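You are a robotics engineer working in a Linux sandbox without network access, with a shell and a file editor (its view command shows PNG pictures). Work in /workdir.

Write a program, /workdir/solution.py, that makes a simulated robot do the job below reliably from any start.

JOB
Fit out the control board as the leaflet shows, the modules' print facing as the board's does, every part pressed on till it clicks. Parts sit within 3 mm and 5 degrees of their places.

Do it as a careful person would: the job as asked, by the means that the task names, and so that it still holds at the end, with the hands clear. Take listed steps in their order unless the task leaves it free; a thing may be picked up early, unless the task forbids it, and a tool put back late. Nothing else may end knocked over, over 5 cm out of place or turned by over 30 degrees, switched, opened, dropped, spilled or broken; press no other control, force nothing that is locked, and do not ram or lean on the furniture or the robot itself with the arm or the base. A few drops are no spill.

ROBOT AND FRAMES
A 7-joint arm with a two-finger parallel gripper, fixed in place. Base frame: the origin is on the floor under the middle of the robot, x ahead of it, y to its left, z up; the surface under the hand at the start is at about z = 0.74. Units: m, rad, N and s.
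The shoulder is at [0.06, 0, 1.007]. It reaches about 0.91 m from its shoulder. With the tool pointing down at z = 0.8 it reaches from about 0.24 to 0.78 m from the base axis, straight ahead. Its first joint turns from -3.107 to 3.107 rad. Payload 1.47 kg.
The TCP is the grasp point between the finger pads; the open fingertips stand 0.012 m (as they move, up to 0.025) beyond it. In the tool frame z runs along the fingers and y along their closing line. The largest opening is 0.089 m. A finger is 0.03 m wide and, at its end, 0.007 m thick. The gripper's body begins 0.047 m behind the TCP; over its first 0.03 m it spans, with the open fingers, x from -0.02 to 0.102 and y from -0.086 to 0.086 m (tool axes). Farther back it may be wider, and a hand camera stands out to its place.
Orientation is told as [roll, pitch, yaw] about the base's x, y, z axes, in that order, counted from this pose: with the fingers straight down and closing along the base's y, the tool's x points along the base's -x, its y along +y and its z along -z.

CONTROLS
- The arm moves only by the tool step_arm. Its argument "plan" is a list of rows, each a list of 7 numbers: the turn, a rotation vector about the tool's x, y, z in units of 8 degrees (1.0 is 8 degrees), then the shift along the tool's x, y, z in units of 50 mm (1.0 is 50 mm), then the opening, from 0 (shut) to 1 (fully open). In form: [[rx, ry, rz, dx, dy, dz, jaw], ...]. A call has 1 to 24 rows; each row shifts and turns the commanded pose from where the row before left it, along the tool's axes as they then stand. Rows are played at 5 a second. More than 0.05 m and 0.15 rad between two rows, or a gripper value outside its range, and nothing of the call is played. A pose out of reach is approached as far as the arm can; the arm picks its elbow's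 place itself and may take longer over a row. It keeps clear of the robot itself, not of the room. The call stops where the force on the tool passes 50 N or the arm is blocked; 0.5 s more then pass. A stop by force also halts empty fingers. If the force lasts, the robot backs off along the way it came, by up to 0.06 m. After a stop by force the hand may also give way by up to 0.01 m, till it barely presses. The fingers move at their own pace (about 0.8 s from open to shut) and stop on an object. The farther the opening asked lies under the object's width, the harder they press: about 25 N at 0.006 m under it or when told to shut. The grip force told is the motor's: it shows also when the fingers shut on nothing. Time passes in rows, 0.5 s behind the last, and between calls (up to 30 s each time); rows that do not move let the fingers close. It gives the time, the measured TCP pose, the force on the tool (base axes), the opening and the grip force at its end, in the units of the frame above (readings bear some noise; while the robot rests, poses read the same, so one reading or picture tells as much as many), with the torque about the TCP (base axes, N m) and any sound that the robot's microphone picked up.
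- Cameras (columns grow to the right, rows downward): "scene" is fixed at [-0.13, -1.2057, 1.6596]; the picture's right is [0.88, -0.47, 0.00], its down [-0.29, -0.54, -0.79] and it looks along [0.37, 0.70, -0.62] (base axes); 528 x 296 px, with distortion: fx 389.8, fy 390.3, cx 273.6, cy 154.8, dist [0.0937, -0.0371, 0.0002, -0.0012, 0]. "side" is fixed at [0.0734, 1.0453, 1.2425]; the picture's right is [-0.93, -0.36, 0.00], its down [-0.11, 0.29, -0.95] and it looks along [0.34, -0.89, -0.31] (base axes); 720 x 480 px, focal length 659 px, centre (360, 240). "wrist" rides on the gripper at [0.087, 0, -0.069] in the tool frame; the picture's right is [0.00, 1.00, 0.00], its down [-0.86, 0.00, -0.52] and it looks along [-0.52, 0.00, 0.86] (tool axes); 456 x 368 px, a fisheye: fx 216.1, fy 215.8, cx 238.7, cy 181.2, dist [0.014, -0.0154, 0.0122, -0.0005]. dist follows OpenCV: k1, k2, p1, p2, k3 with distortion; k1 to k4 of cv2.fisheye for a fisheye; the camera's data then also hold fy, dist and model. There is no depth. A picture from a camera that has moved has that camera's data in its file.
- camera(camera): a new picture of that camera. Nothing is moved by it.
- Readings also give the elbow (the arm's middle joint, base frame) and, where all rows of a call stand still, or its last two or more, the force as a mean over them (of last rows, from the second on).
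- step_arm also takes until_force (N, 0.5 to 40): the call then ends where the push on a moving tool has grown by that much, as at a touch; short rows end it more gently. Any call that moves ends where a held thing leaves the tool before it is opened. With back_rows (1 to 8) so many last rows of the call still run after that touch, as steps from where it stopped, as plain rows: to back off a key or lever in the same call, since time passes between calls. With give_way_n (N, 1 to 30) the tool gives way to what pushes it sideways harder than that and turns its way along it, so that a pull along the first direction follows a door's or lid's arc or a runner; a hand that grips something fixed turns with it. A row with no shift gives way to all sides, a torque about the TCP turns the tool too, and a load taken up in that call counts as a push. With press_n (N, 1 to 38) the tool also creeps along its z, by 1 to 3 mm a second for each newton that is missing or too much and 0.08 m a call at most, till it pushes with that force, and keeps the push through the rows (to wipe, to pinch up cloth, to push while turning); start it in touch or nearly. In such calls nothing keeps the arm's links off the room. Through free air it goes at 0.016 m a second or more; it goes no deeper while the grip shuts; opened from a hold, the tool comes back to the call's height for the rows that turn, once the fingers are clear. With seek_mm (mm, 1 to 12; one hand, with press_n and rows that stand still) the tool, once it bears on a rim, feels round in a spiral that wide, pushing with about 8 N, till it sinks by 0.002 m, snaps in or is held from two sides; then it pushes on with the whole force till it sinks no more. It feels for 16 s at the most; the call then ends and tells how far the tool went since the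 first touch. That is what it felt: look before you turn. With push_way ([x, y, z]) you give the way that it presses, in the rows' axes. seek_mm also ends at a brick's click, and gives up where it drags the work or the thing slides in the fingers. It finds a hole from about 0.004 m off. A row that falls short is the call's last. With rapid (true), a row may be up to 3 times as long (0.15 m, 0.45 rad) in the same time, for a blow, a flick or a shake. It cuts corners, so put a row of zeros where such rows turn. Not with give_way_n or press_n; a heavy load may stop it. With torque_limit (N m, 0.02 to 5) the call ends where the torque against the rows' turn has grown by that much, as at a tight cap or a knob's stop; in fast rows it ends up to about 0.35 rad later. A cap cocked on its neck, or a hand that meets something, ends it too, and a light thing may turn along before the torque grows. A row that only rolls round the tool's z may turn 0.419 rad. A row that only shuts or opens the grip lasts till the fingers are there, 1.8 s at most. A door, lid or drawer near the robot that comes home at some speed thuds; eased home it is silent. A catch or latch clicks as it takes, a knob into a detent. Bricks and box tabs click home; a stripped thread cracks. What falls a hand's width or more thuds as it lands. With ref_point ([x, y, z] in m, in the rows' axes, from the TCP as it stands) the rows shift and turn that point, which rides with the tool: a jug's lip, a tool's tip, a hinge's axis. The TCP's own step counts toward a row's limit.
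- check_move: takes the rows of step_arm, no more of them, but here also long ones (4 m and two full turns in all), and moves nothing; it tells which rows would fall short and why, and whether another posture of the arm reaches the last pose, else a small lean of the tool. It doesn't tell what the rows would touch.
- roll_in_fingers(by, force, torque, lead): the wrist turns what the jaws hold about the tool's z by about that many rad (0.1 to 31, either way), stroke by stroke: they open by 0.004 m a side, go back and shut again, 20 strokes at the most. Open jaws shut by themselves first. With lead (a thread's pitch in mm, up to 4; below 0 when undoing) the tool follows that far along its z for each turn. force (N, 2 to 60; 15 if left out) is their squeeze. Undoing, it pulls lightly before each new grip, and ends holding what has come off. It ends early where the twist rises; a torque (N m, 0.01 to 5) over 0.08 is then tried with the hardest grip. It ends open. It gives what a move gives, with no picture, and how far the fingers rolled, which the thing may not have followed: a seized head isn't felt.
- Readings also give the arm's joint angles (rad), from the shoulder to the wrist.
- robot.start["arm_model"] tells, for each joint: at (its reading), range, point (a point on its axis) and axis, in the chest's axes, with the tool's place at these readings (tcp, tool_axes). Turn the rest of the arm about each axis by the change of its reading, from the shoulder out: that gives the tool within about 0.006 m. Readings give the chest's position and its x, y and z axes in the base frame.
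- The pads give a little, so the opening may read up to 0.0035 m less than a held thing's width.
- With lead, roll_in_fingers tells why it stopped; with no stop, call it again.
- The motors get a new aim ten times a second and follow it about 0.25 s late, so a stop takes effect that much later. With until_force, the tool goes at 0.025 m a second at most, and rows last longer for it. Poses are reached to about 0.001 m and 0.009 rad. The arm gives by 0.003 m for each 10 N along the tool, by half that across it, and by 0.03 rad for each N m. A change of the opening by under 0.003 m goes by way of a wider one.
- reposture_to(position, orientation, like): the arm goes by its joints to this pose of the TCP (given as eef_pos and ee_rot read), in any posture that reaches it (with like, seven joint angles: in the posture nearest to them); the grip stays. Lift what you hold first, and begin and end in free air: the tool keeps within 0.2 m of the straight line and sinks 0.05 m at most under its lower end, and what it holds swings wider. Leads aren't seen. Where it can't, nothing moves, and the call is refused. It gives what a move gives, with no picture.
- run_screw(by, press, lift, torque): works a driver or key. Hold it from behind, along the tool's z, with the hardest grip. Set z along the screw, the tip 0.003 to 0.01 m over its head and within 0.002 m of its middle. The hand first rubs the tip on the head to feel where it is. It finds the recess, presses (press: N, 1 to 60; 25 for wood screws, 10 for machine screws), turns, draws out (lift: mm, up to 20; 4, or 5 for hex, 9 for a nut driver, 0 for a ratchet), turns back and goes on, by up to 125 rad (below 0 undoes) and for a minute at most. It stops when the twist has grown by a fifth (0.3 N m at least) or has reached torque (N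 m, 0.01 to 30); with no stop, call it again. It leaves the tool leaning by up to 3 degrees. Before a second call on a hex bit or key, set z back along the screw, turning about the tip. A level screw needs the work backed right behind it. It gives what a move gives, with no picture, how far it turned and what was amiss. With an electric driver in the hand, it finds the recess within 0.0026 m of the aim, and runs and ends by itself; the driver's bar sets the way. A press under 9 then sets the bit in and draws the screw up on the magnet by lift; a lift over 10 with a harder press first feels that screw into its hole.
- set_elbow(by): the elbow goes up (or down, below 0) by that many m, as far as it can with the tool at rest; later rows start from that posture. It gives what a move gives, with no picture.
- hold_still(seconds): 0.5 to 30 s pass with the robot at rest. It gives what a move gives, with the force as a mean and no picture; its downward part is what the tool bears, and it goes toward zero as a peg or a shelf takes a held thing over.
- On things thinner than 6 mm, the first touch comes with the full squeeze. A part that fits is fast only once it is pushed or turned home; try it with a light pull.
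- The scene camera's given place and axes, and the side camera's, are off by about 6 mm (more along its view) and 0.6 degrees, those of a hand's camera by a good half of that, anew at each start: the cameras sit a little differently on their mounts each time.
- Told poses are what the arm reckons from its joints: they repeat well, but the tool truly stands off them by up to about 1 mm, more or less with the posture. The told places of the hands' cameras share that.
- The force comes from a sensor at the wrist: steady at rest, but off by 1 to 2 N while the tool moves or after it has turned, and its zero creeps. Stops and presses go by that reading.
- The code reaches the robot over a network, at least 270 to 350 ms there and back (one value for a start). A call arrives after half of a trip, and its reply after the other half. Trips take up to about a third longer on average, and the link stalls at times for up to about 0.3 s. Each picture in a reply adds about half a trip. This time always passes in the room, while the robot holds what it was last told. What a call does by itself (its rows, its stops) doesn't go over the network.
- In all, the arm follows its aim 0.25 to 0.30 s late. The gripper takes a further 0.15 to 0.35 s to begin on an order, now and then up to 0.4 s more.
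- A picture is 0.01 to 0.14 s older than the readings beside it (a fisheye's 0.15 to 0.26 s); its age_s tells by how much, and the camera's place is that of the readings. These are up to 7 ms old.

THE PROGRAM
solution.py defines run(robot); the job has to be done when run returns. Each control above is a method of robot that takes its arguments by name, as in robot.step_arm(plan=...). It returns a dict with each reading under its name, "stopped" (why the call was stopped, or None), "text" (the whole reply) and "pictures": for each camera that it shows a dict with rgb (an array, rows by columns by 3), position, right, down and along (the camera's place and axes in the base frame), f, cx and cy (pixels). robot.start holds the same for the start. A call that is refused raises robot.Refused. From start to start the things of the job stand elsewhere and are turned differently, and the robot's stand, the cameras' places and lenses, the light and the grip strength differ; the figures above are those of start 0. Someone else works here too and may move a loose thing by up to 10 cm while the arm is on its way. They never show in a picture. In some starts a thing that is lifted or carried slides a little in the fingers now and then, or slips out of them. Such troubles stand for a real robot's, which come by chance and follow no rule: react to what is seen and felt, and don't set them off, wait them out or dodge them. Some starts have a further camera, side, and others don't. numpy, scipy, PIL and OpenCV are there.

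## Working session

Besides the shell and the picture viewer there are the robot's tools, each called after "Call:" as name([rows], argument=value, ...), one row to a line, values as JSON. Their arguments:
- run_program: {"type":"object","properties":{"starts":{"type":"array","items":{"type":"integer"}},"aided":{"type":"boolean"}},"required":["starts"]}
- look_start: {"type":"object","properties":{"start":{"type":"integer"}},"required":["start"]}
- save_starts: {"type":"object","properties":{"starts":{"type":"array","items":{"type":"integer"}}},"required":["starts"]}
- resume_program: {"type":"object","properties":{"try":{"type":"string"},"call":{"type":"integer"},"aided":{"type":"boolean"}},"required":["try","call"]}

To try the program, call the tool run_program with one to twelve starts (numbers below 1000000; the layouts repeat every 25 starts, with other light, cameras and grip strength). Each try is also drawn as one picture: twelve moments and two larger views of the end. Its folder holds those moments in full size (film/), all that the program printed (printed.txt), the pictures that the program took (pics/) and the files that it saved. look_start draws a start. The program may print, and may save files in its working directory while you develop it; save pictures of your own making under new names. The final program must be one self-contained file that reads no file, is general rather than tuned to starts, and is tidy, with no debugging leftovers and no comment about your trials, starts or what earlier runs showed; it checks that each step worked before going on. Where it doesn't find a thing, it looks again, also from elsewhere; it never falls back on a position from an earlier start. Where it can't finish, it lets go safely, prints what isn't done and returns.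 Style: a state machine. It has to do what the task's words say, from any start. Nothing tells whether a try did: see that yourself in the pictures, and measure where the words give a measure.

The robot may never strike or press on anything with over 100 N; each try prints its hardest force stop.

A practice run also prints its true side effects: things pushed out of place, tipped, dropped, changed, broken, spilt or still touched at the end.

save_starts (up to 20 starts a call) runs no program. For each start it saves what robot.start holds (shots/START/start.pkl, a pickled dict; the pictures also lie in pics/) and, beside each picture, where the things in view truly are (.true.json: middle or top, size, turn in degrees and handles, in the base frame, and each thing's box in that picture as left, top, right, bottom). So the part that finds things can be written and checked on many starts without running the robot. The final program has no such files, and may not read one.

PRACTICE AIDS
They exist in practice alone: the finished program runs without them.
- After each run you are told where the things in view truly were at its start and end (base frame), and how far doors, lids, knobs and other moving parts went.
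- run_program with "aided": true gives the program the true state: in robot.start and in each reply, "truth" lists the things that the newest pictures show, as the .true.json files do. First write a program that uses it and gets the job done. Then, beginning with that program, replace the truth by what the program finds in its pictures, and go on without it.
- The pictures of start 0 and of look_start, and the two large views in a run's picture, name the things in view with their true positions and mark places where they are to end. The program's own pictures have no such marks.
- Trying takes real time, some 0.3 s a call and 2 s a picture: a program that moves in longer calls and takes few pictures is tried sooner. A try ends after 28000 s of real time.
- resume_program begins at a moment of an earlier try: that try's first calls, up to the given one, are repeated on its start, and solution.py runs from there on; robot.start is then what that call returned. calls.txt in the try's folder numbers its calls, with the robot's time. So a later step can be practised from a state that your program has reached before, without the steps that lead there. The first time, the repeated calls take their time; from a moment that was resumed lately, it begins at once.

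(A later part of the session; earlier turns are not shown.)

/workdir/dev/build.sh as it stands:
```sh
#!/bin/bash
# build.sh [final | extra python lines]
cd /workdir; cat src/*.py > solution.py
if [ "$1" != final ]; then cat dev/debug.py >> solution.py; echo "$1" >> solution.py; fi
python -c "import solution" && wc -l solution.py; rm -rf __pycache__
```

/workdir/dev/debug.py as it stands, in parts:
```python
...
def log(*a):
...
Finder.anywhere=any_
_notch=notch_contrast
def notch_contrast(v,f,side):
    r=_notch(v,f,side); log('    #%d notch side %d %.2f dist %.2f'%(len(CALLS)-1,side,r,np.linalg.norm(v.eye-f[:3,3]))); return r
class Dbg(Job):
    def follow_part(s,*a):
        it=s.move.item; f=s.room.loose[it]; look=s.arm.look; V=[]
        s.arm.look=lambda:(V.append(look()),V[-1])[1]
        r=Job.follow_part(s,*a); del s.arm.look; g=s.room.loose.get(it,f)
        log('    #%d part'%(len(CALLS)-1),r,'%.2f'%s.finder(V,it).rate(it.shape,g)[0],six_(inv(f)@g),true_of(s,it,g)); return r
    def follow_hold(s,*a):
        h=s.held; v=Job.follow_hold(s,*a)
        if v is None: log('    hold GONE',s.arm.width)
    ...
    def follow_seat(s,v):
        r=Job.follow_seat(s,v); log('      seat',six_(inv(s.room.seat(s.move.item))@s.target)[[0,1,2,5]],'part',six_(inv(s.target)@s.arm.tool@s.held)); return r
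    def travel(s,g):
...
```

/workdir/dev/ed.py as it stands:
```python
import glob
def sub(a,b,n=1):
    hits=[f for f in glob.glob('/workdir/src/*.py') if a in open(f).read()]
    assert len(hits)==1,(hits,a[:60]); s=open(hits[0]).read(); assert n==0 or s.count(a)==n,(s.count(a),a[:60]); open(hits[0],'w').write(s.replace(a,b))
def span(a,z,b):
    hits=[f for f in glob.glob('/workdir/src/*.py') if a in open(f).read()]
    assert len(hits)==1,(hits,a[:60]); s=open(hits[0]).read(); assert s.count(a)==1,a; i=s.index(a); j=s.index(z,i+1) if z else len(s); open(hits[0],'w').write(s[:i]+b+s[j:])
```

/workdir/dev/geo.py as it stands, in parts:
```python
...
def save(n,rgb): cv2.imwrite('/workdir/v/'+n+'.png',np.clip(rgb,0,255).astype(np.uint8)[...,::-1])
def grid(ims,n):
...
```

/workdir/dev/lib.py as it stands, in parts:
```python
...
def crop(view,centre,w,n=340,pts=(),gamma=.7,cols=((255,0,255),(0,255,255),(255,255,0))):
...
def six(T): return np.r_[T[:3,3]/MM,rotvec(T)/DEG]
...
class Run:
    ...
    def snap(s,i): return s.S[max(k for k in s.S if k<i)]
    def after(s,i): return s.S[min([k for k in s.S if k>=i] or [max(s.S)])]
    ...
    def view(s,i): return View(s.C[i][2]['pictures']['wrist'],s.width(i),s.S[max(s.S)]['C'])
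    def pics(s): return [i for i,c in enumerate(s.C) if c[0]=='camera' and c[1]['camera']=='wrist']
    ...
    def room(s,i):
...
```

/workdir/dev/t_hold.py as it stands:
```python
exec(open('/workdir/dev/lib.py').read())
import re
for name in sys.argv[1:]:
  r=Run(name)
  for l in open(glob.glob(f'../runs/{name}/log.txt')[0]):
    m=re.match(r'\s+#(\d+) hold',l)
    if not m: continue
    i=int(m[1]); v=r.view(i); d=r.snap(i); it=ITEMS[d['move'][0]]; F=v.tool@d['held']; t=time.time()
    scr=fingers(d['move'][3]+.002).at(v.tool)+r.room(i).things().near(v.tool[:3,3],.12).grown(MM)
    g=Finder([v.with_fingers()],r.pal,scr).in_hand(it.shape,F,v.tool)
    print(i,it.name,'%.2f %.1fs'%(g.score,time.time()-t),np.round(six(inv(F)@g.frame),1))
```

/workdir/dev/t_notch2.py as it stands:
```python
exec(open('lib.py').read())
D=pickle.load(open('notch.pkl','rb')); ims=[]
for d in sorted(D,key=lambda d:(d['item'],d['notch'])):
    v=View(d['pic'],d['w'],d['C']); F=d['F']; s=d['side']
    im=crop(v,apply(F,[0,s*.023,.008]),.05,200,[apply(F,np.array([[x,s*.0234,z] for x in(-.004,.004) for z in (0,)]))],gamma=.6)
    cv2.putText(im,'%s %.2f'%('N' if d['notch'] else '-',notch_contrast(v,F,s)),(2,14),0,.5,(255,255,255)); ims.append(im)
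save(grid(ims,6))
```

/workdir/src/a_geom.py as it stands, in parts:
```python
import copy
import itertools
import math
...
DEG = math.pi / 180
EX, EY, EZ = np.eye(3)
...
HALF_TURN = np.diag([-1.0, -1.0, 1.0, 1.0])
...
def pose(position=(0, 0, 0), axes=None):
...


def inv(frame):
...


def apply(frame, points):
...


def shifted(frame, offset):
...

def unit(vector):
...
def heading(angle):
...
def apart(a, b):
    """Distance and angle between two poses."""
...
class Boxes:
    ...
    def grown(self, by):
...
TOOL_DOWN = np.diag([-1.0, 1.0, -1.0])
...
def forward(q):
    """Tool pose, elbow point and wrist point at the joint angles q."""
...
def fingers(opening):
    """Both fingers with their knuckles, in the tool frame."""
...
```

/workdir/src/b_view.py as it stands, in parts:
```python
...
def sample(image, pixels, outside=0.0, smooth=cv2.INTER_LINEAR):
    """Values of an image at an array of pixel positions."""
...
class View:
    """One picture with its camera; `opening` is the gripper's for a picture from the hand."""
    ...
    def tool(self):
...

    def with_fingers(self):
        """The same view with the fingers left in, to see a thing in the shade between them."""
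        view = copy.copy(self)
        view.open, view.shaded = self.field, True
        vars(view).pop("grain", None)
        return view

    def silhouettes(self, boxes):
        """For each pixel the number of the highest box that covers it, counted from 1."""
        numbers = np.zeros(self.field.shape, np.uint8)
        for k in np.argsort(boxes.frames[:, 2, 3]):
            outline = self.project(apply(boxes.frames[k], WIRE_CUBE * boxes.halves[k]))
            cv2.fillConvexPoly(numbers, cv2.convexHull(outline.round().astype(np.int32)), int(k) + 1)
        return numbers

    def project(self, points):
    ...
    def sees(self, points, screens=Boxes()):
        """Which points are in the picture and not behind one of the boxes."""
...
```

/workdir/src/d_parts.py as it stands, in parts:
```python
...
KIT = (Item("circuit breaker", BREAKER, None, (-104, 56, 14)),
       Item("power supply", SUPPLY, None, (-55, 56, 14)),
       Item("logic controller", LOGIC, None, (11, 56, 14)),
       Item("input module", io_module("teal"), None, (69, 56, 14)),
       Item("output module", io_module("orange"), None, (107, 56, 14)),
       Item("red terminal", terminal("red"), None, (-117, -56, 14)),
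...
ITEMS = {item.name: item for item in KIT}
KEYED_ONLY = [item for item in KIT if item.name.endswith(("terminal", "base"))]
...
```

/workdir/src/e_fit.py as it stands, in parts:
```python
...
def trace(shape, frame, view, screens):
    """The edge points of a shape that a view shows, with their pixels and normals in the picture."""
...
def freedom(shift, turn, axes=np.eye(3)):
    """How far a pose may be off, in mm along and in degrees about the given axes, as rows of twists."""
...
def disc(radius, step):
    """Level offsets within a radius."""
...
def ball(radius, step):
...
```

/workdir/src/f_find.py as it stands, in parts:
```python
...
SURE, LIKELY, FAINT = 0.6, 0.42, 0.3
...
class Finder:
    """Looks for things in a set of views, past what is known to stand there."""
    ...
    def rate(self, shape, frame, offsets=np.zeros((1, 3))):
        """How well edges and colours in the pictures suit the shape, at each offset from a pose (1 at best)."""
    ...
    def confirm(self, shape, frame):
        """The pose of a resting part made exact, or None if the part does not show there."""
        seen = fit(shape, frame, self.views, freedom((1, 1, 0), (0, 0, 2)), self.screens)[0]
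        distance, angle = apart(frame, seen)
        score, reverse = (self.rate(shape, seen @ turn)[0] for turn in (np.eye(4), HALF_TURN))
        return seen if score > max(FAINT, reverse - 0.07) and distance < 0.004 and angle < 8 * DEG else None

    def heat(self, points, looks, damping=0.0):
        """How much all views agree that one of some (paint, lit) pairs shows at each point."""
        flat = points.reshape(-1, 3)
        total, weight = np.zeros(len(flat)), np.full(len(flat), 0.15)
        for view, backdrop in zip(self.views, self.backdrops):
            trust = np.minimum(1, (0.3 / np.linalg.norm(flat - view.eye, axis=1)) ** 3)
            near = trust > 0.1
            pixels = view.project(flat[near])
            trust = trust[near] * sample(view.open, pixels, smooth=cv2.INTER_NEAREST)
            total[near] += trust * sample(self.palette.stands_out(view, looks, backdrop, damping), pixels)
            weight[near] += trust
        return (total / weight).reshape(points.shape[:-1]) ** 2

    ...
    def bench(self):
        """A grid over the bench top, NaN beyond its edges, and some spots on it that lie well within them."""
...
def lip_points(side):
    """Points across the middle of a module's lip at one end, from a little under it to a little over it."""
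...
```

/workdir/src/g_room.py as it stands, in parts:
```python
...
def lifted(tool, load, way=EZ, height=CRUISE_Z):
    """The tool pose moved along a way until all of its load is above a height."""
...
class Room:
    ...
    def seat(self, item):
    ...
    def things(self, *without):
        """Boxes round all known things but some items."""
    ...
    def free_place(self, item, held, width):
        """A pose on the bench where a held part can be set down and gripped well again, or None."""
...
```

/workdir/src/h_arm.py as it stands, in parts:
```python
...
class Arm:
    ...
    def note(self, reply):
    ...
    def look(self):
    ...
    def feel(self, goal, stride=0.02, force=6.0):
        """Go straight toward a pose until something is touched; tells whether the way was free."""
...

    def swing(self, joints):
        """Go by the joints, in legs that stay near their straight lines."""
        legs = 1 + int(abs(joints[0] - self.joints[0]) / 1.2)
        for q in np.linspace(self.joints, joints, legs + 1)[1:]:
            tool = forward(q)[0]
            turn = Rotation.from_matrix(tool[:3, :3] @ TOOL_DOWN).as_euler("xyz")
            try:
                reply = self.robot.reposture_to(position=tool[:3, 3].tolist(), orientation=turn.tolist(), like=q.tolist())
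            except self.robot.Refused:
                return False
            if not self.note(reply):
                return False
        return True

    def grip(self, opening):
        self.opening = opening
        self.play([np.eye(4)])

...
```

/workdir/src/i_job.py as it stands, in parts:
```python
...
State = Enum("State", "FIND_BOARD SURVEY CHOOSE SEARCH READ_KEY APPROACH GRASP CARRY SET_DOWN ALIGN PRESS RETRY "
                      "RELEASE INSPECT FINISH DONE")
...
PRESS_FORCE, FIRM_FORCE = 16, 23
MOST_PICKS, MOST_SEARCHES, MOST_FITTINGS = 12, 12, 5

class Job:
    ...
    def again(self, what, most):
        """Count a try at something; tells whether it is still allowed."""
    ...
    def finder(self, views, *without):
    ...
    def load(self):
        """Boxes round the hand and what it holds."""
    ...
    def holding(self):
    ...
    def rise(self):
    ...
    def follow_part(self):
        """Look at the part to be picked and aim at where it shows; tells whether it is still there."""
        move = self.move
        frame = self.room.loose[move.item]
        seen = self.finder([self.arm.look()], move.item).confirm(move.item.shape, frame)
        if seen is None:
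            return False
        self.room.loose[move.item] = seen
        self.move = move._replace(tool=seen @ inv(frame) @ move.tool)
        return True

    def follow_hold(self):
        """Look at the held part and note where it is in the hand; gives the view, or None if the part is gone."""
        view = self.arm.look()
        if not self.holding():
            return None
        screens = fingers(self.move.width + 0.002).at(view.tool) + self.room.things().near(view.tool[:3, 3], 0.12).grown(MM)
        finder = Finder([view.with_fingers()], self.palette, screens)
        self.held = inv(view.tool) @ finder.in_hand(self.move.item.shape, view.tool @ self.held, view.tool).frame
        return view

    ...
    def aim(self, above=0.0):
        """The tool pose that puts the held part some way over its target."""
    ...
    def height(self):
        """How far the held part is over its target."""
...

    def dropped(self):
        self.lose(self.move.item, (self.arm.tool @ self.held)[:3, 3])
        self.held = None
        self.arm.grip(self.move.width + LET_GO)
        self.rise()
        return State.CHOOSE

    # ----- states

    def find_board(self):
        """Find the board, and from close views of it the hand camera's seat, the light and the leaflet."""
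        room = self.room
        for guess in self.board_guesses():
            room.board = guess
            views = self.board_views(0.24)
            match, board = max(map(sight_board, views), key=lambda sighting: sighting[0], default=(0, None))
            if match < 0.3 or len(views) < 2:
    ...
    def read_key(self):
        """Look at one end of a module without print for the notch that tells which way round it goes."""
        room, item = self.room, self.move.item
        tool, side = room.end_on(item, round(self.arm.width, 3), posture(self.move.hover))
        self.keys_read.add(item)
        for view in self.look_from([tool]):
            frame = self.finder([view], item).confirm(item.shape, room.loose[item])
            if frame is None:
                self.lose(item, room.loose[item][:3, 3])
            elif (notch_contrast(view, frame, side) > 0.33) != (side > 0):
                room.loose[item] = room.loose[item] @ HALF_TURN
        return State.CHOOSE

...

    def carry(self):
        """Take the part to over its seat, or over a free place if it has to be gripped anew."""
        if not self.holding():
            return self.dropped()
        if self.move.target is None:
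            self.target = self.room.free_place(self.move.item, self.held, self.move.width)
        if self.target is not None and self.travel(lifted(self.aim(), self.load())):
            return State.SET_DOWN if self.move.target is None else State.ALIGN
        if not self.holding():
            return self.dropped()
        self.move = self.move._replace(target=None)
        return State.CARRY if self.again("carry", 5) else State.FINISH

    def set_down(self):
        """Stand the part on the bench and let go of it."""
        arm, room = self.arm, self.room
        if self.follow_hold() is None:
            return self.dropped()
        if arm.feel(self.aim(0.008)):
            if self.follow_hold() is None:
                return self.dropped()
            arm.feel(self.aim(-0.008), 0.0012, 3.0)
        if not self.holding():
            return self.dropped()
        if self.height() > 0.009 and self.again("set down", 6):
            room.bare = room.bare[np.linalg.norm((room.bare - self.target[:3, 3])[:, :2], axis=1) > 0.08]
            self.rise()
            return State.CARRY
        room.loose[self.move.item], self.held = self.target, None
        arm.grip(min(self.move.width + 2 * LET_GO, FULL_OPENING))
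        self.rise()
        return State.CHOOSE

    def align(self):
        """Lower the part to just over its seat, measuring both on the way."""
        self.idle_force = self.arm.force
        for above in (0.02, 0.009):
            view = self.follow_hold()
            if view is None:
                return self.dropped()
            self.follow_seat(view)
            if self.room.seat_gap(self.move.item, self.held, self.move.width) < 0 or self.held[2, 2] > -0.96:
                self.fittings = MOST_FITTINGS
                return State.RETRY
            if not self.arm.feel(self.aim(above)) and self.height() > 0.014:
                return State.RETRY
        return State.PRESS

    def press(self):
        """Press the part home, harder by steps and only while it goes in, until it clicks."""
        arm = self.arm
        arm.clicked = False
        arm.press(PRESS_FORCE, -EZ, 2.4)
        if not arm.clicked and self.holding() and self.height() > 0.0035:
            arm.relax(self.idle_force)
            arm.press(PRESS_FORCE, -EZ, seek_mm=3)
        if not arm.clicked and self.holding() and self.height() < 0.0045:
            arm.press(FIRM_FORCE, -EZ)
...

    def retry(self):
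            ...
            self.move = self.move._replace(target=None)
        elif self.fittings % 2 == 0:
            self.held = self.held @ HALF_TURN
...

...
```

View /workdir/v/a.png

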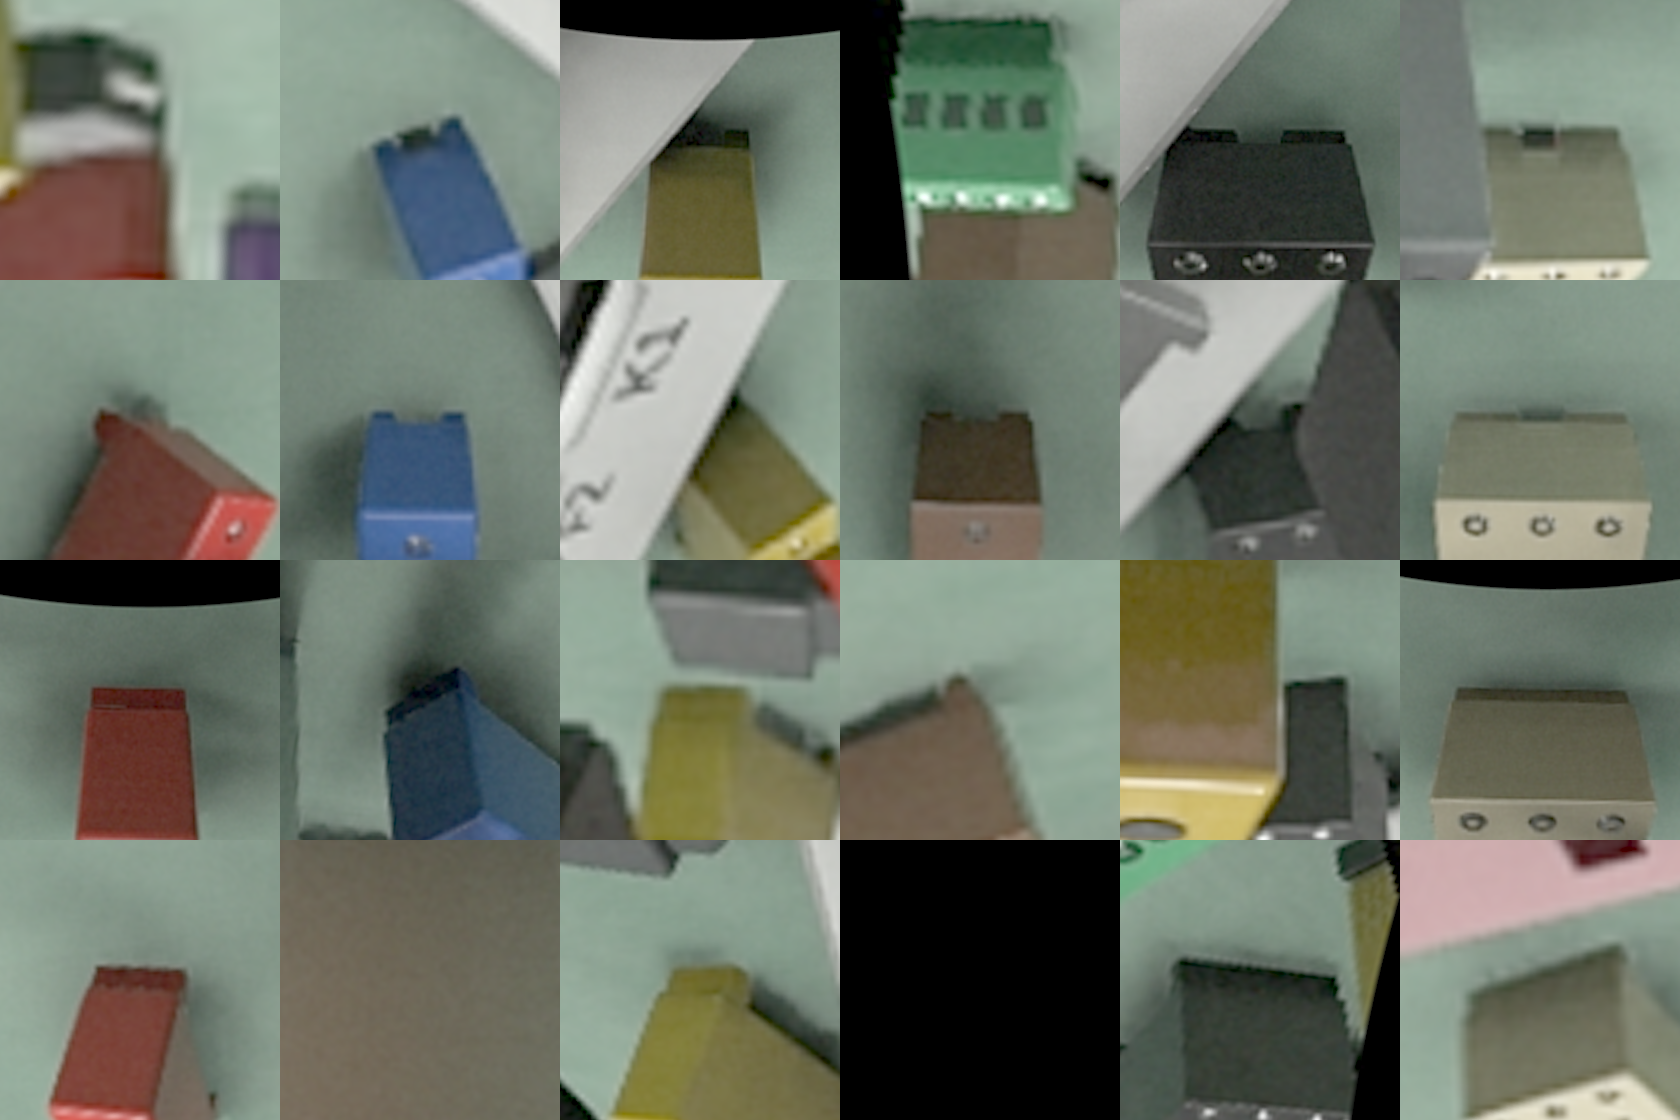

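```bash
cd /workdir/dev; grep -n -A3 "^def save" geo.py; sed -i "s/^save(grid(ims,6))/save('a',grid(ims,6))/" t_notch2.py; python t_notch2.py; ls -la ../v | tail -3
```

```text
44:def save(n,rgb): cv2.imwrite('/workdir/v/'+n+'.png',np.clip(rgb,0,255).astype(np.uint8)[...,::-1])
45-def grid(ims,n):
46-    h=max(i.shape[0] for i in ims); w=max(i.shape[1] for i in ims)
47-    out=np.zeros((h*((len(ims)+n-1)//n),w*n,3),np.uint8)
-rw-r--r-- 1 agent agent  902602 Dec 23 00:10 a.png
-rw-r--r-- 1 agent agent 2006863 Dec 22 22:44 b.png
-rw-r--r-- 1 agent agent 1733983 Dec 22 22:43 c.png
```

View /workdir/v/a.png

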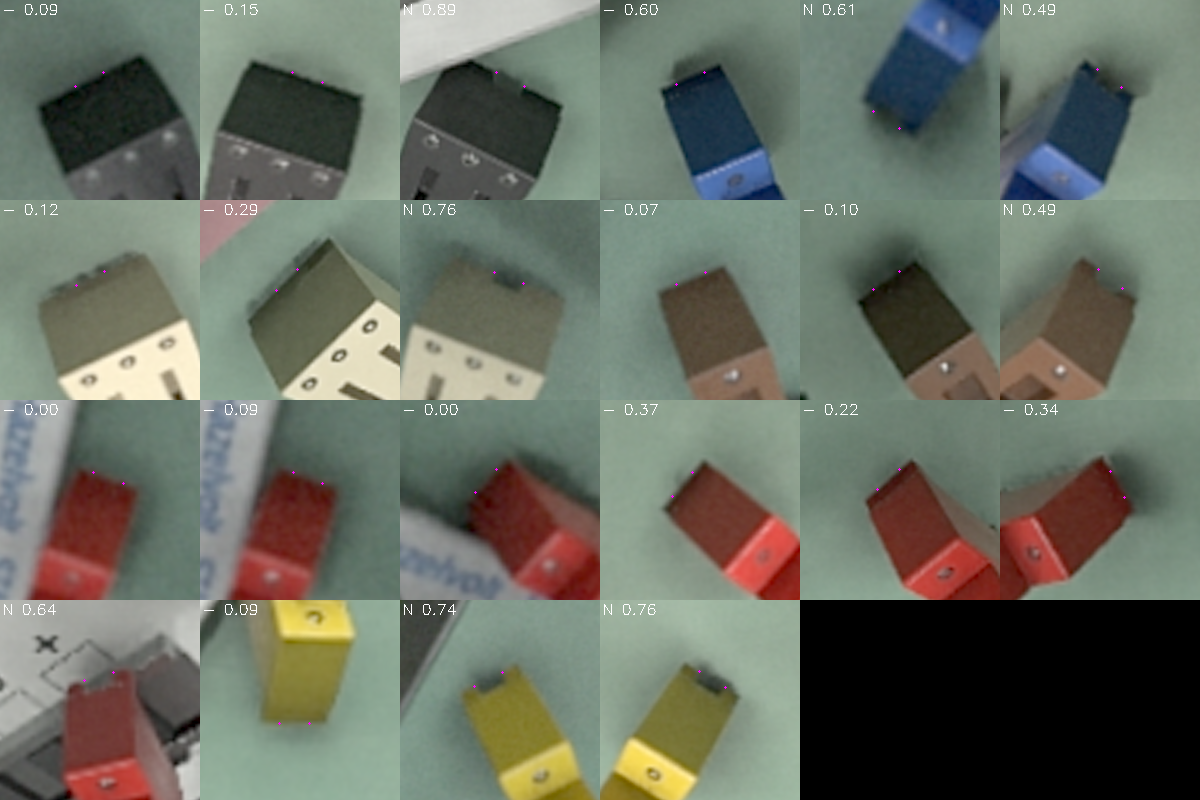

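```bash
cd /workdir/dev; cat > t.py <<'E'
exec(open('lib.py').read())
D=pickle.load(open('notch.pkl','rb'))
def f(view,frame,side,k,o):
    body=sample(view.rgb,view.project(apply(frame,lip_points(side)[4:11]+[0,side*.0016,.01]))).mean((0,1))
    tones=np.log(ndimage.uniform_filter1d(sample(view.rgb, view.project(apply(frame, lip_points(side)))),4,axis=1) + k*body+o)
    out=[]
    for t in (tones-tones.mean(2,keepdims=True),tones.mean(2,keepdims=True)):
        left, right = (t[5:10].mean(0) - stub.mean(0) for stub in (t[:3], t[-3:]))
        out.append(math.sqrt(max(0.0, np.sum(left * right, 1).max())))
    return np.array(out)
for d in sorted(D,key=lambda d:(d['item'],d['notch'])):
    v=View(d['pic'],d['w'],d['C']); print(d['item'][:6],d['notch'],f(v,d['F'],d['side'],.3,4),f(v,d['F'],d['side'],.8,2))
E
python t.py; cd ..; for s in 10 14; do dev/L 012_start$s | grep -v -e ' seat ' -e 'part True' -e 'grasp w' -e 'heard snap' -e 'hold 0.[5-9]' -e 'MOUNT' -e READ_KEY -e notch| cut -c1-170; done
```

```text
black  False [0.07 0.07] [0.05 0.06]
black  False [0.04 0.11] [0.03 0.09]
black  True [0.06 0.68] [0.05 0.52]
blue t False [0.17 0.4 ] [0.18 0.36]
blue t True [0.31 0.4 ] [0.26 0.34]
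blue t True [0.5  0.32] [0.42 0.27]
cream  False [0.01 0.06] [0.01 0.04]
cream  False [0.02 0.16] [0.02 0.13]
cream  True [0.12 0.4 ] [0.07 0.27]
fuse b False [0.02 0.04] [0.02 0.04]
fuse b False [0.07 0.09] [0.07 0.08]
fuse b True [0.3  0.26] [0.23 0.2 ]
red te False [0.03 0.02] [0.01 0.02]
red te False [0.12 0.05] [0.1  0.04]
red te False [0.07 0.04] [0.05 0.04]
red te False [0.11 0.22] [0.1  0.19]
red te False [0.07 0.14] [0.06 0.12]
red te False [0.11 0.23] [0.13 0.2 ]
red te True [0.51 0.3 ] [0.4  0.25]
yellow False [0.05 0.05] [0.04 0.04]
yellow True [0.57 0.25] [0.41 0.19]
yellow True [0.4  0.37] [0.27 0.28]
#0 0s FIND_BOARD 
#6 10s SURVEY 
 board [499.9 99.6 740. 0. 0. -90. ] C [1. 1.5 3.5 -0.3 0.1 -0. ] missing [] cpu 15
 #109 part False 0.22 [0. 0. 0. 0. 0. 0.] TRUE d[0.1 0.2 0.5] yaw-0 tilt0
 LOSE red terminal [625.1 152.2 740. ]
#110 242s SEARCH 
 anywhere red terminal 0.67 (array([625. , 152.3, 740. ]), up, array([0., 0., 1.]))
 #122 part False 0.23 [0. 0. 0. 0. 0. 0.] TRUE d[0. 0.3 0.5] yaw-0 tilt0
 LOSE red terminal [625. 152.3 740. ]
#123 269s SEARCH 
 anywhere red terminal 0.71 (array([624.8, 152.2, 740. ]), up, array([0., 0., 1.]))
 travel True 3 [511.5 -316.6 793.6]
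 #199 hold 0.26 [0. 0. 0. 0. -0. 0.] TRUE d[-0.6 0.3 -0.3] yaw-0 tilt1
 #217 hold 0.27 [0. 0. 0. -0. -0. -0.] TRUE d[-0.4 -0.3 0.2] yaw-0 tilt0
#222 472s APPROACH cream relay base REGRIP t0 w32 o48 lean15 at [499.7 629.1 770.5]
 #226 part False 0.03 [0. 0. 0. 0. 0. 0.] 
 LOSE cream relay base [501.4 632.3 740. ]
#227 482s SEARCH 
 anywhere cream relay base 0.91 (array([473. , 678.1, 740. ]), up, array([0., 0., 1.]))
#233 489s APPROACH cream relay base REGRIP t0 w32 o48 lean22 at [470.1 672.4 771.7]
#242 512s SET_DOWN 
 #246 {until_force: 3.0} off [-0.6 -0.2 1. -0.1 0.2 -0.1] F [-0.1, -0.1, -0.4] w 0.0319 heard None stopped in row 8: touch
 #311 {press_n: 16} off [-0.8 2.2 6.6 -0. 0. -0.3] F [-5.0, 0.3, 16.6] w 0.0347 heard None 
#331 700s APPROACH relay K1 REGRIP t0 w24 o40 lean-22 at [696.7 470.8 773.2]
#340 724s SET_DOWN 
 #344 {until_force: 3.0} off [-0.4 0.9 0.3 -0.1 0.3 -0.4] F [-0.3, 0.3, 0.3] w 0.0239 heard None stopped in row 9: touch
 #357 hold 0.45 [-1.9 0. 0.3 -0. 3.9 0. ] TRUE d[-0.9 0.6 0.3] yaw-180 tilt0
 #373 hold 0.46 [0.6 0. -1. 0. -0.6 -0. ] 
#394 833s INSPECT 
#400 842s FINISH 
#0 0s FIND_BOARD 
#6 10s SURVEY 
 board [530.4 248.5 740. -0.1 0.1 -45. ] C [2.2 -0.3 -6.6 0.3 0.4 0.4] missing [] cpu 14
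#70 148s APPROACH input module REGRIP t0 w30 o46 lean15 at [808. 6.7 790.9]
#79 169s SET_DOWN 
 #83 {until_force: 3.0} off [-0.5 -0.5 0.6 0.3 0.1 0.1] F [-0.1, -0.2, 0.3] w 0.0299 heard None stopped in row 10: touch
 #133 {press_n: 16} off [0.7 -0.4 5.8 -0.4 0.1 -0.1] F [-6.0, -6.5, 15.5] w 0.05 heard None 
 #135 {press_n: 16, seek_mm: 3} off [1.2 -0.7 4.8 2.3 1.3 -1. ] F [0.1, -0.4, 0.0] w 0.05 heard None stopped in row 6: it sank and bears again, or is held from two sides;
#135 299s RETRY 
 #142 {press_n: 16} off [0.6 -0.7 5.5 0.1 -0.2 0. ] F [-4.5, -6.3, 15.1] w 0.05 heard None 
 #144 {press_n: 16, seek_mm: 3} off [1.1 -0.9 4.6 2.3 2.1 0.1] F [0.0, -1.5, 0.2] w 0.05 heard None stopped in row 6: it sank and bears again, or is held from two sides; 
#144 322s RETRY 
 #147 hold 0.49 [-0. -0. -0. -0. 0.1 0. ] TRUE d[1.2 0.3 0.7] yaw-0 tilt1
#190 418s APPROACH fuse base REGRIP t0 w20 o36 lean22 at [470.4 642.5 772.7]
#198 440s SET_DOWN 
 #202 {until_force: 3.0} off [-0.2 0.1 -0.4 -0.2 0. 0.4] F [0.0, 0.0, -0.5] w 0.0202 heard None stopped in row 10: touch
 #217 hold 0.39 [0.1 0.3 -2.2 -0. 6.2 0. ] TRUE d[-0.2 -0.7 0.6] yaw-0 tilt0
 #235 hold 0.35 [0.1 0.1 -0.1 0. 0. -0. ] TRUE d[0.5 -1. 0.4] yaw0 tilt0
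#307 666s APPROACH memory module REGRIP t0 w10 o26 lean-7 at [326.1 670.1 786.3]
#315 689s SET_DOWN 
 #319 {until_force: 3.0} off [0.4 -0. 0.6 -0.1 0.1 -0.1] F [-0.2, -0.1, 0.3] w 0.0101 heard None stopped in row 9: touch
 #346 hold 0.39 [1.2 0.2 -0.1 0. -0.1 -0. ] 
 #348 hold 0.45 [0.4 -0.1 -0.1 -0. -0. 0. ] 
 #350 {press_n: 16} off [1. 2.7 6.8 0.5 -0.1 0.1] F [-2.8, -0.6, 15.4] w 0.0295 heard None 
 #365 hold 0.40 [0.3 0. -0.1 0. 0.1 -0. ] TRUE d[-0.5 -0.9 -0.8] yaw-180 tilt0
#386 844s INSPECT 
#392 853s FINISH 
```

```bash
cd /workdir/dev; cat > t.py <<'E'
exec(open('lib.py').read())
rows=[]
runs=[Run(n) for n in ('012_start10',)]
for nm in ('input plug','output plug','memory module','relay K1','fuse'):
    it=ITEMS[nm]; r=runs[0]; F=r.snap(30)['loose'][nm]; c=apply(F,it.shape.middle); V=[]
    for i in r.pics():
        d=r.snap(i)
        if nm in d['loose'] and np.allclose(d['loose'][nm],F,atol=.002) or i<23:
            v=r.view(i)
            if v.sees(apply(F,it.shape.corners),r.room(max(i,25)).things(it).grown(-.001)).mean()>.6: V.append(v)
    for n in (EX,-EX,EY,-EY,EZ):
        v=max(V,key=lambda v:(unit(v.eye-c)@F[:3,:3]@n)/np.linalg.norm(v.eye-c)**1.5); rows.append(crop(v,c,.06,190,gamma=.6))
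save('a',grid(rows,5))
E
python t.py
```

```text
(no output)
```

View /workdir/v/a.png

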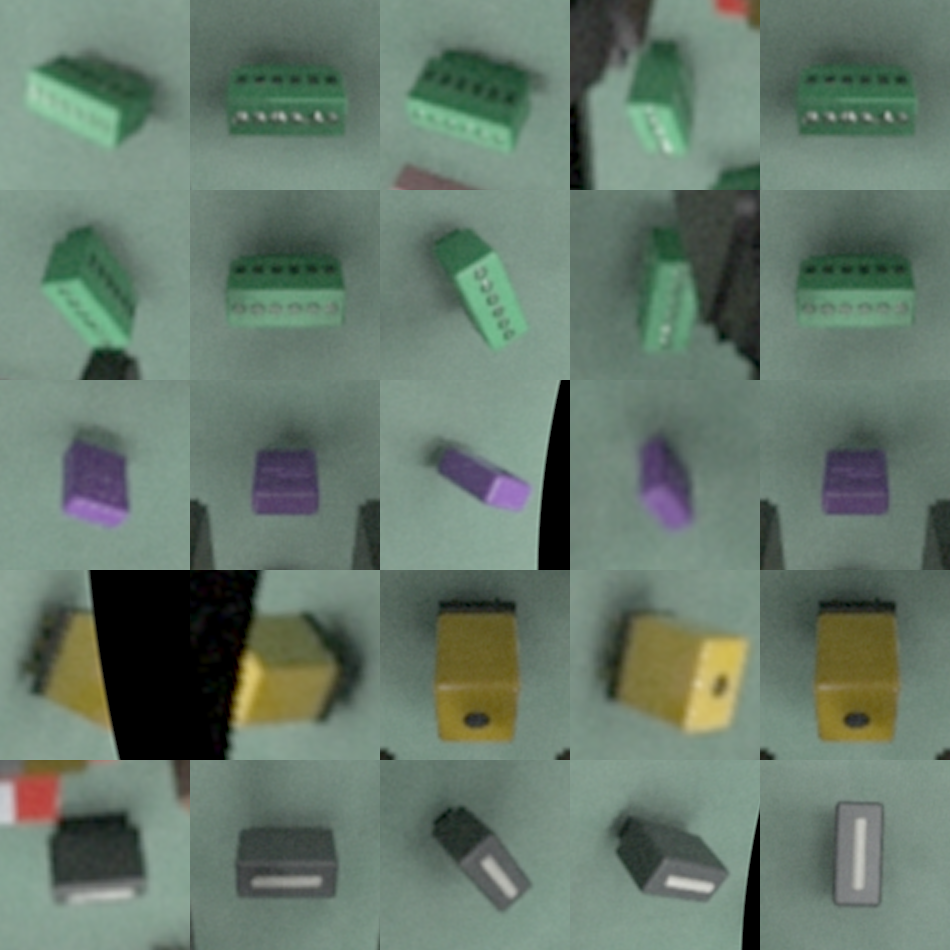

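```bash
cd /workdir; dev/L 012_start10 '#307 hold' 7; dev/L 012_start14 '#346 hold' 7; dev/L 012_start10 '#107 part' 2; cd dev; cat > t.py <<'E'
exec(open('lib.py').read())
r=Run('012_start10'); ims=[]
for i in (107,109,122):
    d=r.snap(i); it=ITEMS[d['move'][0]]; F=d['loose'][it.name]; v=r.view(i)
    ims.append(crop(v,apply(F,it.shape.middle),.12,400,[trace(it.shape,F,v,r.room(i).things(it))[0]],gamma=1))
save('a',grid(ims,3))
for n,a,b in (('012_start10',308,314),('012_start14',347,353)):
    r=Run(n); s=r.after(a+2)
    for i in range(a,b):
        nm,k,o=r.C[i]
        if 'eef_pos' in o: print(i,len(k['plan']),np.sum(k['plan'],0)[3:6]*50,six(inv(s['target'])@pose(o["eef_pos"], Rotation.from_euler("xyz", o["ee_rot"]).as_matrix() @ TOOL_DOWN)@s['held']),o['force'],o['clock'])
        else: print(i,'cam',six(inv(s['target'])@r.view(i).tool@s['held']))
E
python t.py
```

```text
 #307 hold 0.71 [1. 0.2 0. -0. 0. -0. ] TRUE d[-1.1 0.3 0.4] yaw-180 tilt0
 seat [-0.3 -0.4 -0. -0.1] part [1.5 0.2 51.1 0.2 0.1 -0.2]
 #309 hold 0.69 [0.3 0. -0. 0. 0.1 -0. ] TRUE d[-1.4 -0.4 0.5] yaw180 tilt0
 seat [-0.2 -0.3 -0. -0.1] part [0.8 -0.3 19.9 0.1 0.2 0.3]
 #311 {press_n: 16} off [-0.8 2.2 6.6 -0. 0. -0.3] F [-5.0, 0.3, 16.6] w 0.0347 heard None 
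 #313 {press_n: 16, seek_mm: 3} off [1.2 1.1 0.1 0.1 -0.3 -0.3] F [0.6, -0.1, -0.2] w 0.0347 heard snap stopped in row 6: it sank and bears again, or is held from two sides; the commanded pose is now the measur
#315 668s APPROACH memory module MOUNT w20 o36 lean0 at [433.3 482.2 775.8]
 #317 part True 0.72 [-0.9 0.2 0. 0. 0. 0.2] TRUE d[0.3 -0. -0.3] yaw0 tilt0
 #346 hold 0.39 [1.2 0.2 -0.1 0. -0.1 -0. ] 
 seat [0.4 0.6 0. 0. ] part [1.3 0.4 79.8 0.1 -0. -0. ]
 #348 hold 0.45 [0.4 -0.1 -0.1 -0. -0. 0. ] 
 seat [0.3 0.4 0. -0. ] part [0.1 -0.3 19.7 0.1 -0. -0. ]
 #350 {press_n: 16} off [1. 2.7 6.8 0.5 -0.1 0.1] F [-2.8, -0.6, 15.4] w 0.0295 heard None 
 #352 {press_n: 16, seek_mm: 3} off [2.1 -1.1 -0. -0.2 -0. 0.1] F [-0.4, 0.3, 0.3] w 0.0295 heard snap stopped in row 6: it sank and bears again, or is held from two sides; the commanded pose is now the measure
#354 775s APPROACH relay K2 MOUNT w30 o46 lean0 at [421.2 431.3 777.9]
 #356 part True 0.66 [-0.1 -0. 0. 0. 0. 0.4] TRUE d[0.4 0.2 -0.3] yaw180 tilt0
 #107 part True 0.47 [0. 0. 0. 0. 0. 0.2] TRUE d[0.1 0.2 0.5] yaw-0 tilt0
 #109 part False 0.22 [0. 0. 0. 0. 0. 0.] TRUE d[0.1 0.2 0.5] yaw-0 tilt0
 LOSE red terminal [625.1 152.2 740. ]
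308 2 [ 1.55 -0.13 31.08] [ 0.1  -0.08 19.86 -0.    0.2   0.26] [-0.1, -0.1, -0.3] 653.8
309 cam [ 0.83 -0.25 19.93  0.1   0.18  0.34]
310 1 [ 0.93  0.31 10.93] [-0.98  0.23  8.36 -0.46  0.03 -0.25] [-0.1, -0.1, -0.3] 655.8
311 12 [0. 0. 0.] [-0.78  2.21  6.56 -0.    0.03 -0.25] [-5.0, 0.3, 16.6] 659.1
312 1 [ 0.01 -0.72 -5.07] [-0.74  1.94  6.76 -0.12 -0.2  -0.25] [-0.2, 0.5, 7.7] 660.2
313 6 [0. 0. 0.] [ 1.21  1.08  0.07  0.11 -0.26 -0.25] [0.6, -0.1, -0.2] 665.5
347 3 [ 1.26 -0.37 59.81] [ 0.26 -0.65 20.96  0.04 -0.13  0.03] [0.2, -0.1, -0.2] 760.3
348 cam [ 0.08 -0.25 19.72  0.09 -0.05 -0.02]
349 1 [ 0.05  0.29 10.72] [ 0.2  -0.53 10.76  0.1  -0.13  0.03] [-0.3, 0.0, -0.2] 762.2
350 12 [0. 0. 0.] [ 1.05  2.71  6.77  0.5  -0.13  0.09] [-2.8, -0.6, 15.4] 765.5
351 1 [ 0.19 -0.39 -4.6 ] [ 0.98  2.21  6.57  0.38 -0.25  0.09] [0.6, 0.4, 7.7] 766.5
352 6 [0. 0. 0.] [ 2.11 -1.13 -0.04 -0.19 -0.02  0.15] [-0.4, 0.3, 0.3] 772.1
```

View /workdir/v/a.png

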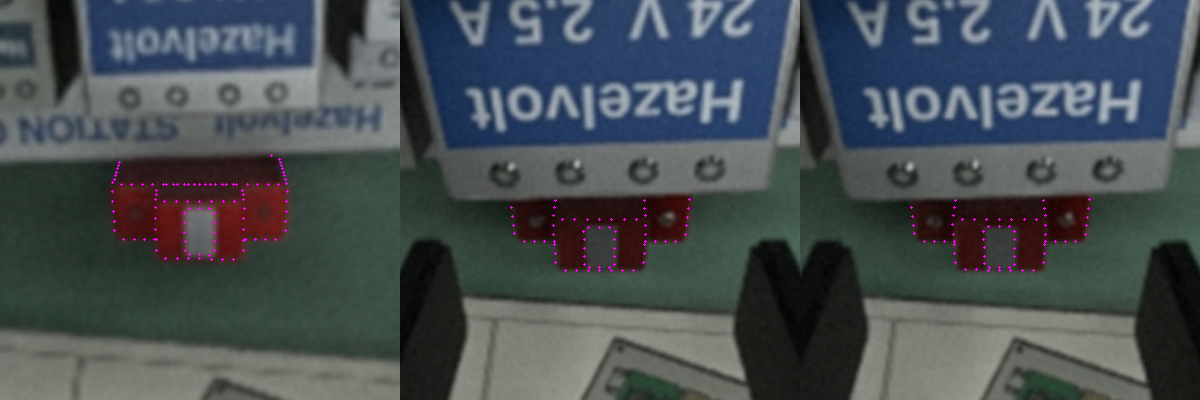

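```bash
cd /workdir/dev; python - <<'E'
from ed import *
span("    def swing(self, joints):","    def grip(self",'''    def swing(self, joints):
        """Go by the joints; a long way, or one that the arm refuses, is taken in halves."""
        tool, change = forward(joints)[0], np.abs(joints - self.joints)
        turn = Rotation.from_matrix(tool[:3, :3] @ TOOL_DOWN).as_euler("xyz")
        if change[0] < 1.2 and change.max() < 2.5:
            with contextlib.suppress(self.robot.Refused):
                return self.note(self.robot.reposture_to(position=tool[:3, 3].tolist(), orientation=turn.tolist(),
                                                         like=joints.tolist()))
        return halvings > 0 and all(self.swing(q, halvings - 1) for q in ((self.joints + joints) / 2, joints))

''')
sub("def swing(self, joints):","def swing(self, joints, halvings=4):")
sub("import copy\n","import contextlib\nimport copy\n")
span("def notch_contrast(",None,'''def notched(view, shape, frame, side):
    """Whether the middle of a module's lip differs from the lip on both sides: in hue, or on a grey part in shade."""
    lip = lip_points(side)
    wall = sample(view.rgb, view.project(apply(frame, lip[4:11] + 0.01 * EZ))).mean((0, 1))
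    tones = np.log(ndimage.uniform_filter1d(sample(view.rgb, view.project(apply(frame, lip))), 4, 1) + 0.3 * wall + 4)
    tones -= (0.5 if shape.body.paint in ("black", "cream") else 0.9) * tones.mean(2, keepdims=True)
    left, right = (tones[5:10].mean(0) - stub.mean(0) for stub in (tones[:3], tones[-3:]))
    return np.sum(left * right, 1).max() > 0.24 ** 2
''')
sub("elif (notch_contrast(view, frame, side) > 0.33) != (side > 0):","elif notched(view, item.shape, frame, side) != (side > 0):")
span("    def with_fingers(self):","    def silhouettes",'''    def in_shade(self, with_fingers=False):
        """The same view, set to show a thing in the shade of the hand or between its fingers."""
        view = copy.copy(self)
        view.open, view.shaded = self.field if with_fingers else self.open, True
        vars(view).pop("grain", None)
        return view

''')
sub("Finder([view.with_fingers()]","Finder([view.in_shade(with_fingers=True)]")
sub("seen = self.finder([self.arm.look()], move.item)","seen = self.finder([self.arm.look().in_shade()], move.item)")
sub("frame = self.finder([view], item).confirm(","frame = self.finder([view.in_shade()], item).confirm(")
sub('''        seen = fit(shape, frame, self.views, freedom((1, 1, 0), (0, 0, 2)), self.screens)[0]
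''','''        if max(view.sees(apply(frame, shape.edges[0]), self.screens).mean() for view in self.views) < 0.25:
            return frame
        seen = fit(shape, frame, self.views, freedom((1, 1, 0), (0, 0, 2)), self.screens)[0]
''')
sub('"""The pose of a resting part made exact, or None if the part does not show there."""','"""The pose of a resting part made exact, or None if its place is in view and it does not show there."""')
span("    def carry(self):","    def set_down",'''    def carry(self):
        """Take the part to over its seat, or over a free place if it has to be gripped anew."""
        move = self.move
        self.target = self.room.free_place(move.item, self.held, move.width) if move.target is None else move.target
        if self.holding() and self.target is not None and self.travel(lifted(self.aim(), self.load())):
            self.arm.clicked = False
            return State.SET_DOWN if move.target is None else State.ALIGN
        if not self.holding():
            return self.dropped()
        return self.elsewhere()

''')
sub('''        if self.height() > 0.009 and self.again("set down", 6):
            room.bare = room.bare[np.linalg.norm((room.bare - self.target[:3, 3])[:, :2], axis=1) > 0.08]
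            self.rise()
            return State.CARRY
''','''        if self.height() > 0.009:
            self.rise()
            return self.elsewhere()
''')
sub('''    # ----- states
''','''    def elsewhere(self):
        """Give up the held part's target for a free place on the bench."""
        room = self.room
        if self.target is not None:
            room.bare = room.bare[np.linalg.norm((room.bare - self.target[:3, 3])[:, :2], axis=1) > 0.06]
        self.move = self.move._replace(target=None)
        return State.CARRY if self.again((self.move.item, "detour"), MOST_DETOURS) else State.FINISH

    # ----- states
''')
sub("MOST_PICKS, MOST_SEARCHES, MOST_FITTINGS = 12, 12, 5","MOST_PICKS, MOST_SEARCHES, MOST_FITTINGS, MOST_DETOURS = 16, 16, 4, 8")
sub("        arm.clicked = False\n        arm.press","        arm.press")
sub("if not arm.clicked and self.holding() and self.height() < 0.0045:","if not arm.clicked and self.holding() and self.height() < 0.004 and apart(arm.tool, self.aim())[1] < 3 * DEG:")
sub("elif self.fittings % 2 == 0:","elif self.fittings == 2 or self.move.item in KEYED_ONLY:")
sub('''            if not self.arm.feel(self.aim(above)) and self.height() > 0.014:
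                return State.RETRY
''','''            if not self.arm.feel(self.aim(above)) and self.height() > 0.014 and not self.arm.clicked:
                return State.RETRY
''')
s=open('debug.py').read()
a=s.index('_notch=notch'); b=s.index('class Dbg')
s=s[:a]+'''_notch=notched
def notched(v,sh,f,side):
    r=_notch(v,sh,f,side); log('    #%d notch side %d %s dist %.2f'%(len(CALLS)-1,side,r,np.linalg.norm(v.eye-f[:3,3]))); return r
_fit=fit
def fit(*a,**k):
    r=_fit(*a,**k); fit.found=r[1]; return r
'''+s[b:]
s=s.replace("log('      seat',six_","log('      seat %.2f'%fit.found,six_")
open('debug.py','w').write(s)
for f in ('t_hold.py',): s=open(f).read().replace('with_fingers()','in_shade(True)'); open(f,'w').write(s)
s=open('t_notch2.py').read().replace("notch_contrast(v,F,s)","notched(v,ITEMS[d['item']].shape,F,s)"); open('t_notch2.py','w').write(s)
E
cat > t.py <<'E'
exec(open('lib.py').read())
import re
D=pickle.load(open('notch.pkl','rb'))
print([notched(View(d['pic'],d['w'],d['C']),ITEMS[d['item']].shape,d['F'],d['side'])==d['notch'] for d in D].count(False))
for n in ('012_start10','012_start14'):
    r=Run(n); P=r.pics()[-3:]; V=[r.view(i) for i in P]; room=r.room(P[0])
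    print([(it.name[:6],round(Finder(V,r.pal,room.things(it)).rate(it.shape,room.seat(it),ball(.002,.001)).max(),2).item()) for it in KIT])
    S=[]
    for l in open(f'../runs/{n}/log.txt'):
        m=re.match(r'\s+#(\d+) part',l)
        if m:
            i=int(m[1]); d=r.snap(i); it=ITEMS[d['move'][0]]; F=d['loose'][it.name]; f=Finder([r.view(i).in_shade()],r.pal,r.room(i).things(it))
            S.append([i,f.rate(it.shape,F)[0],f.confirm(it.shape,F) is not None]+[np.mean([f.confirm(it.shape,shifted(F,heading(a)*k)) is not None for a in range(6)]) for k in (.008,.02,.04)])
    S=np.array(S); print(S[np.argsort(S[:,1])[:5]], S.mean(0))
E
python t.py
```

```text
0
[('circui', 0.59), ('power ', 0.63), ('logic ', 0.71), ('input ', 0.63), ('output', 0.69), ('red te', 0.67), ('blue t', 0.72), ('yellow', 0.69), ('fuse b', 0.64), ('black ', 0.51), ('cream ', 0.64), ('button', 0.62), ('input ', 0.7), ('output', 0.58), ('memory', 0.61), ('relay ', 0.63), ('relay ', 0.71), ('fuse', 0.64)]
[[226.     0.03   0.     0.     0.     0.17]
 [136.     0.51   1.     0.     0.     0.  ]
 [156.     0.54   1.     0.5    0.     0.  ]
 [120.     0.59   1.     0.17   0.     0.17]
 [107.     0.6    1.     0.17   0.     0.17]] [204.09   0.72   0.98   0.59   0.06   0.03]
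[('circui', 0.58), ('power ', 0.61), ('logic ', 0.7), ('input ', 0.65), ('output', 0.68), ('red te', 0.62), ('blue t', 0.69), ('yellow', 0.68), ('fuse b', 0.68), ('black ', 0.51), ('cream ', 0.64), ('button', 0.65), ('input ', 0.7), ('output', 0.62), ('memory', 0.67), ('relay ', 0.67), ('relay ', 0.75), ('fuse', 0.72)]
[[311.     0.49   1.     0.17   0.     0.  ]
 [ 74.     0.52   1.     0.33   0.     0.  ]
 [158.     0.58   1.     0.17   0.     0.  ]
 [262.     0.6    1.     0.67   0.17   0.  ]
 [309.     0.63   1.     0.33   0.     0.  ]] [202.76   0.73   1.     0.56   0.06   0.  ]
```

```bash
cd /workdir/dev; python - <<'E'
from ed import *
span("        score, reverse = (self.rate","    def heat(",'''        offsets = disc(0.016, 0.002)
        scores = self.rate(shape, seen, offsets)
        score = scores[np.linalg.norm(offsets, axis=1) < 0.003].max()
        rivals = max(scores.max() - 0.02, self.rate(shape, seen @ HALF_TURN)[0] - 0.07)
        return seen if score > max(LIKELY, rivals) and distance < 0.004 and angle < 8 * DEG else None

''')
E
python t.py | grep -v circui; ./build.sh "LIMIT=2200"
```

```text
0
[[226.     0.03   0.     0.     0.     0.  ]
 [136.     0.51   1.     0.     0.     0.  ]
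 [156.     0.54   1.     0.     0.     0.  ]
 [120.     0.59   1.     0.     0.     0.17]
 [107.     0.6    1.     0.     0.     0.17]] [204.09   0.72   0.98   0.     0.01   0.03]
[[311.     0.49   1.     0.     0.     0.  ]
 [ 74.     0.52   1.     0.     0.     0.  ]
 [158.     0.58   1.     0.     0.     0.  ]
 [262.     0.6    1.     0.     0.     0.  ]
 [309.     0.63   1.     0.     0.     0.  ]] [202.76   0.73   1.     0.     0.     0.  ]
1692 solution.py
```

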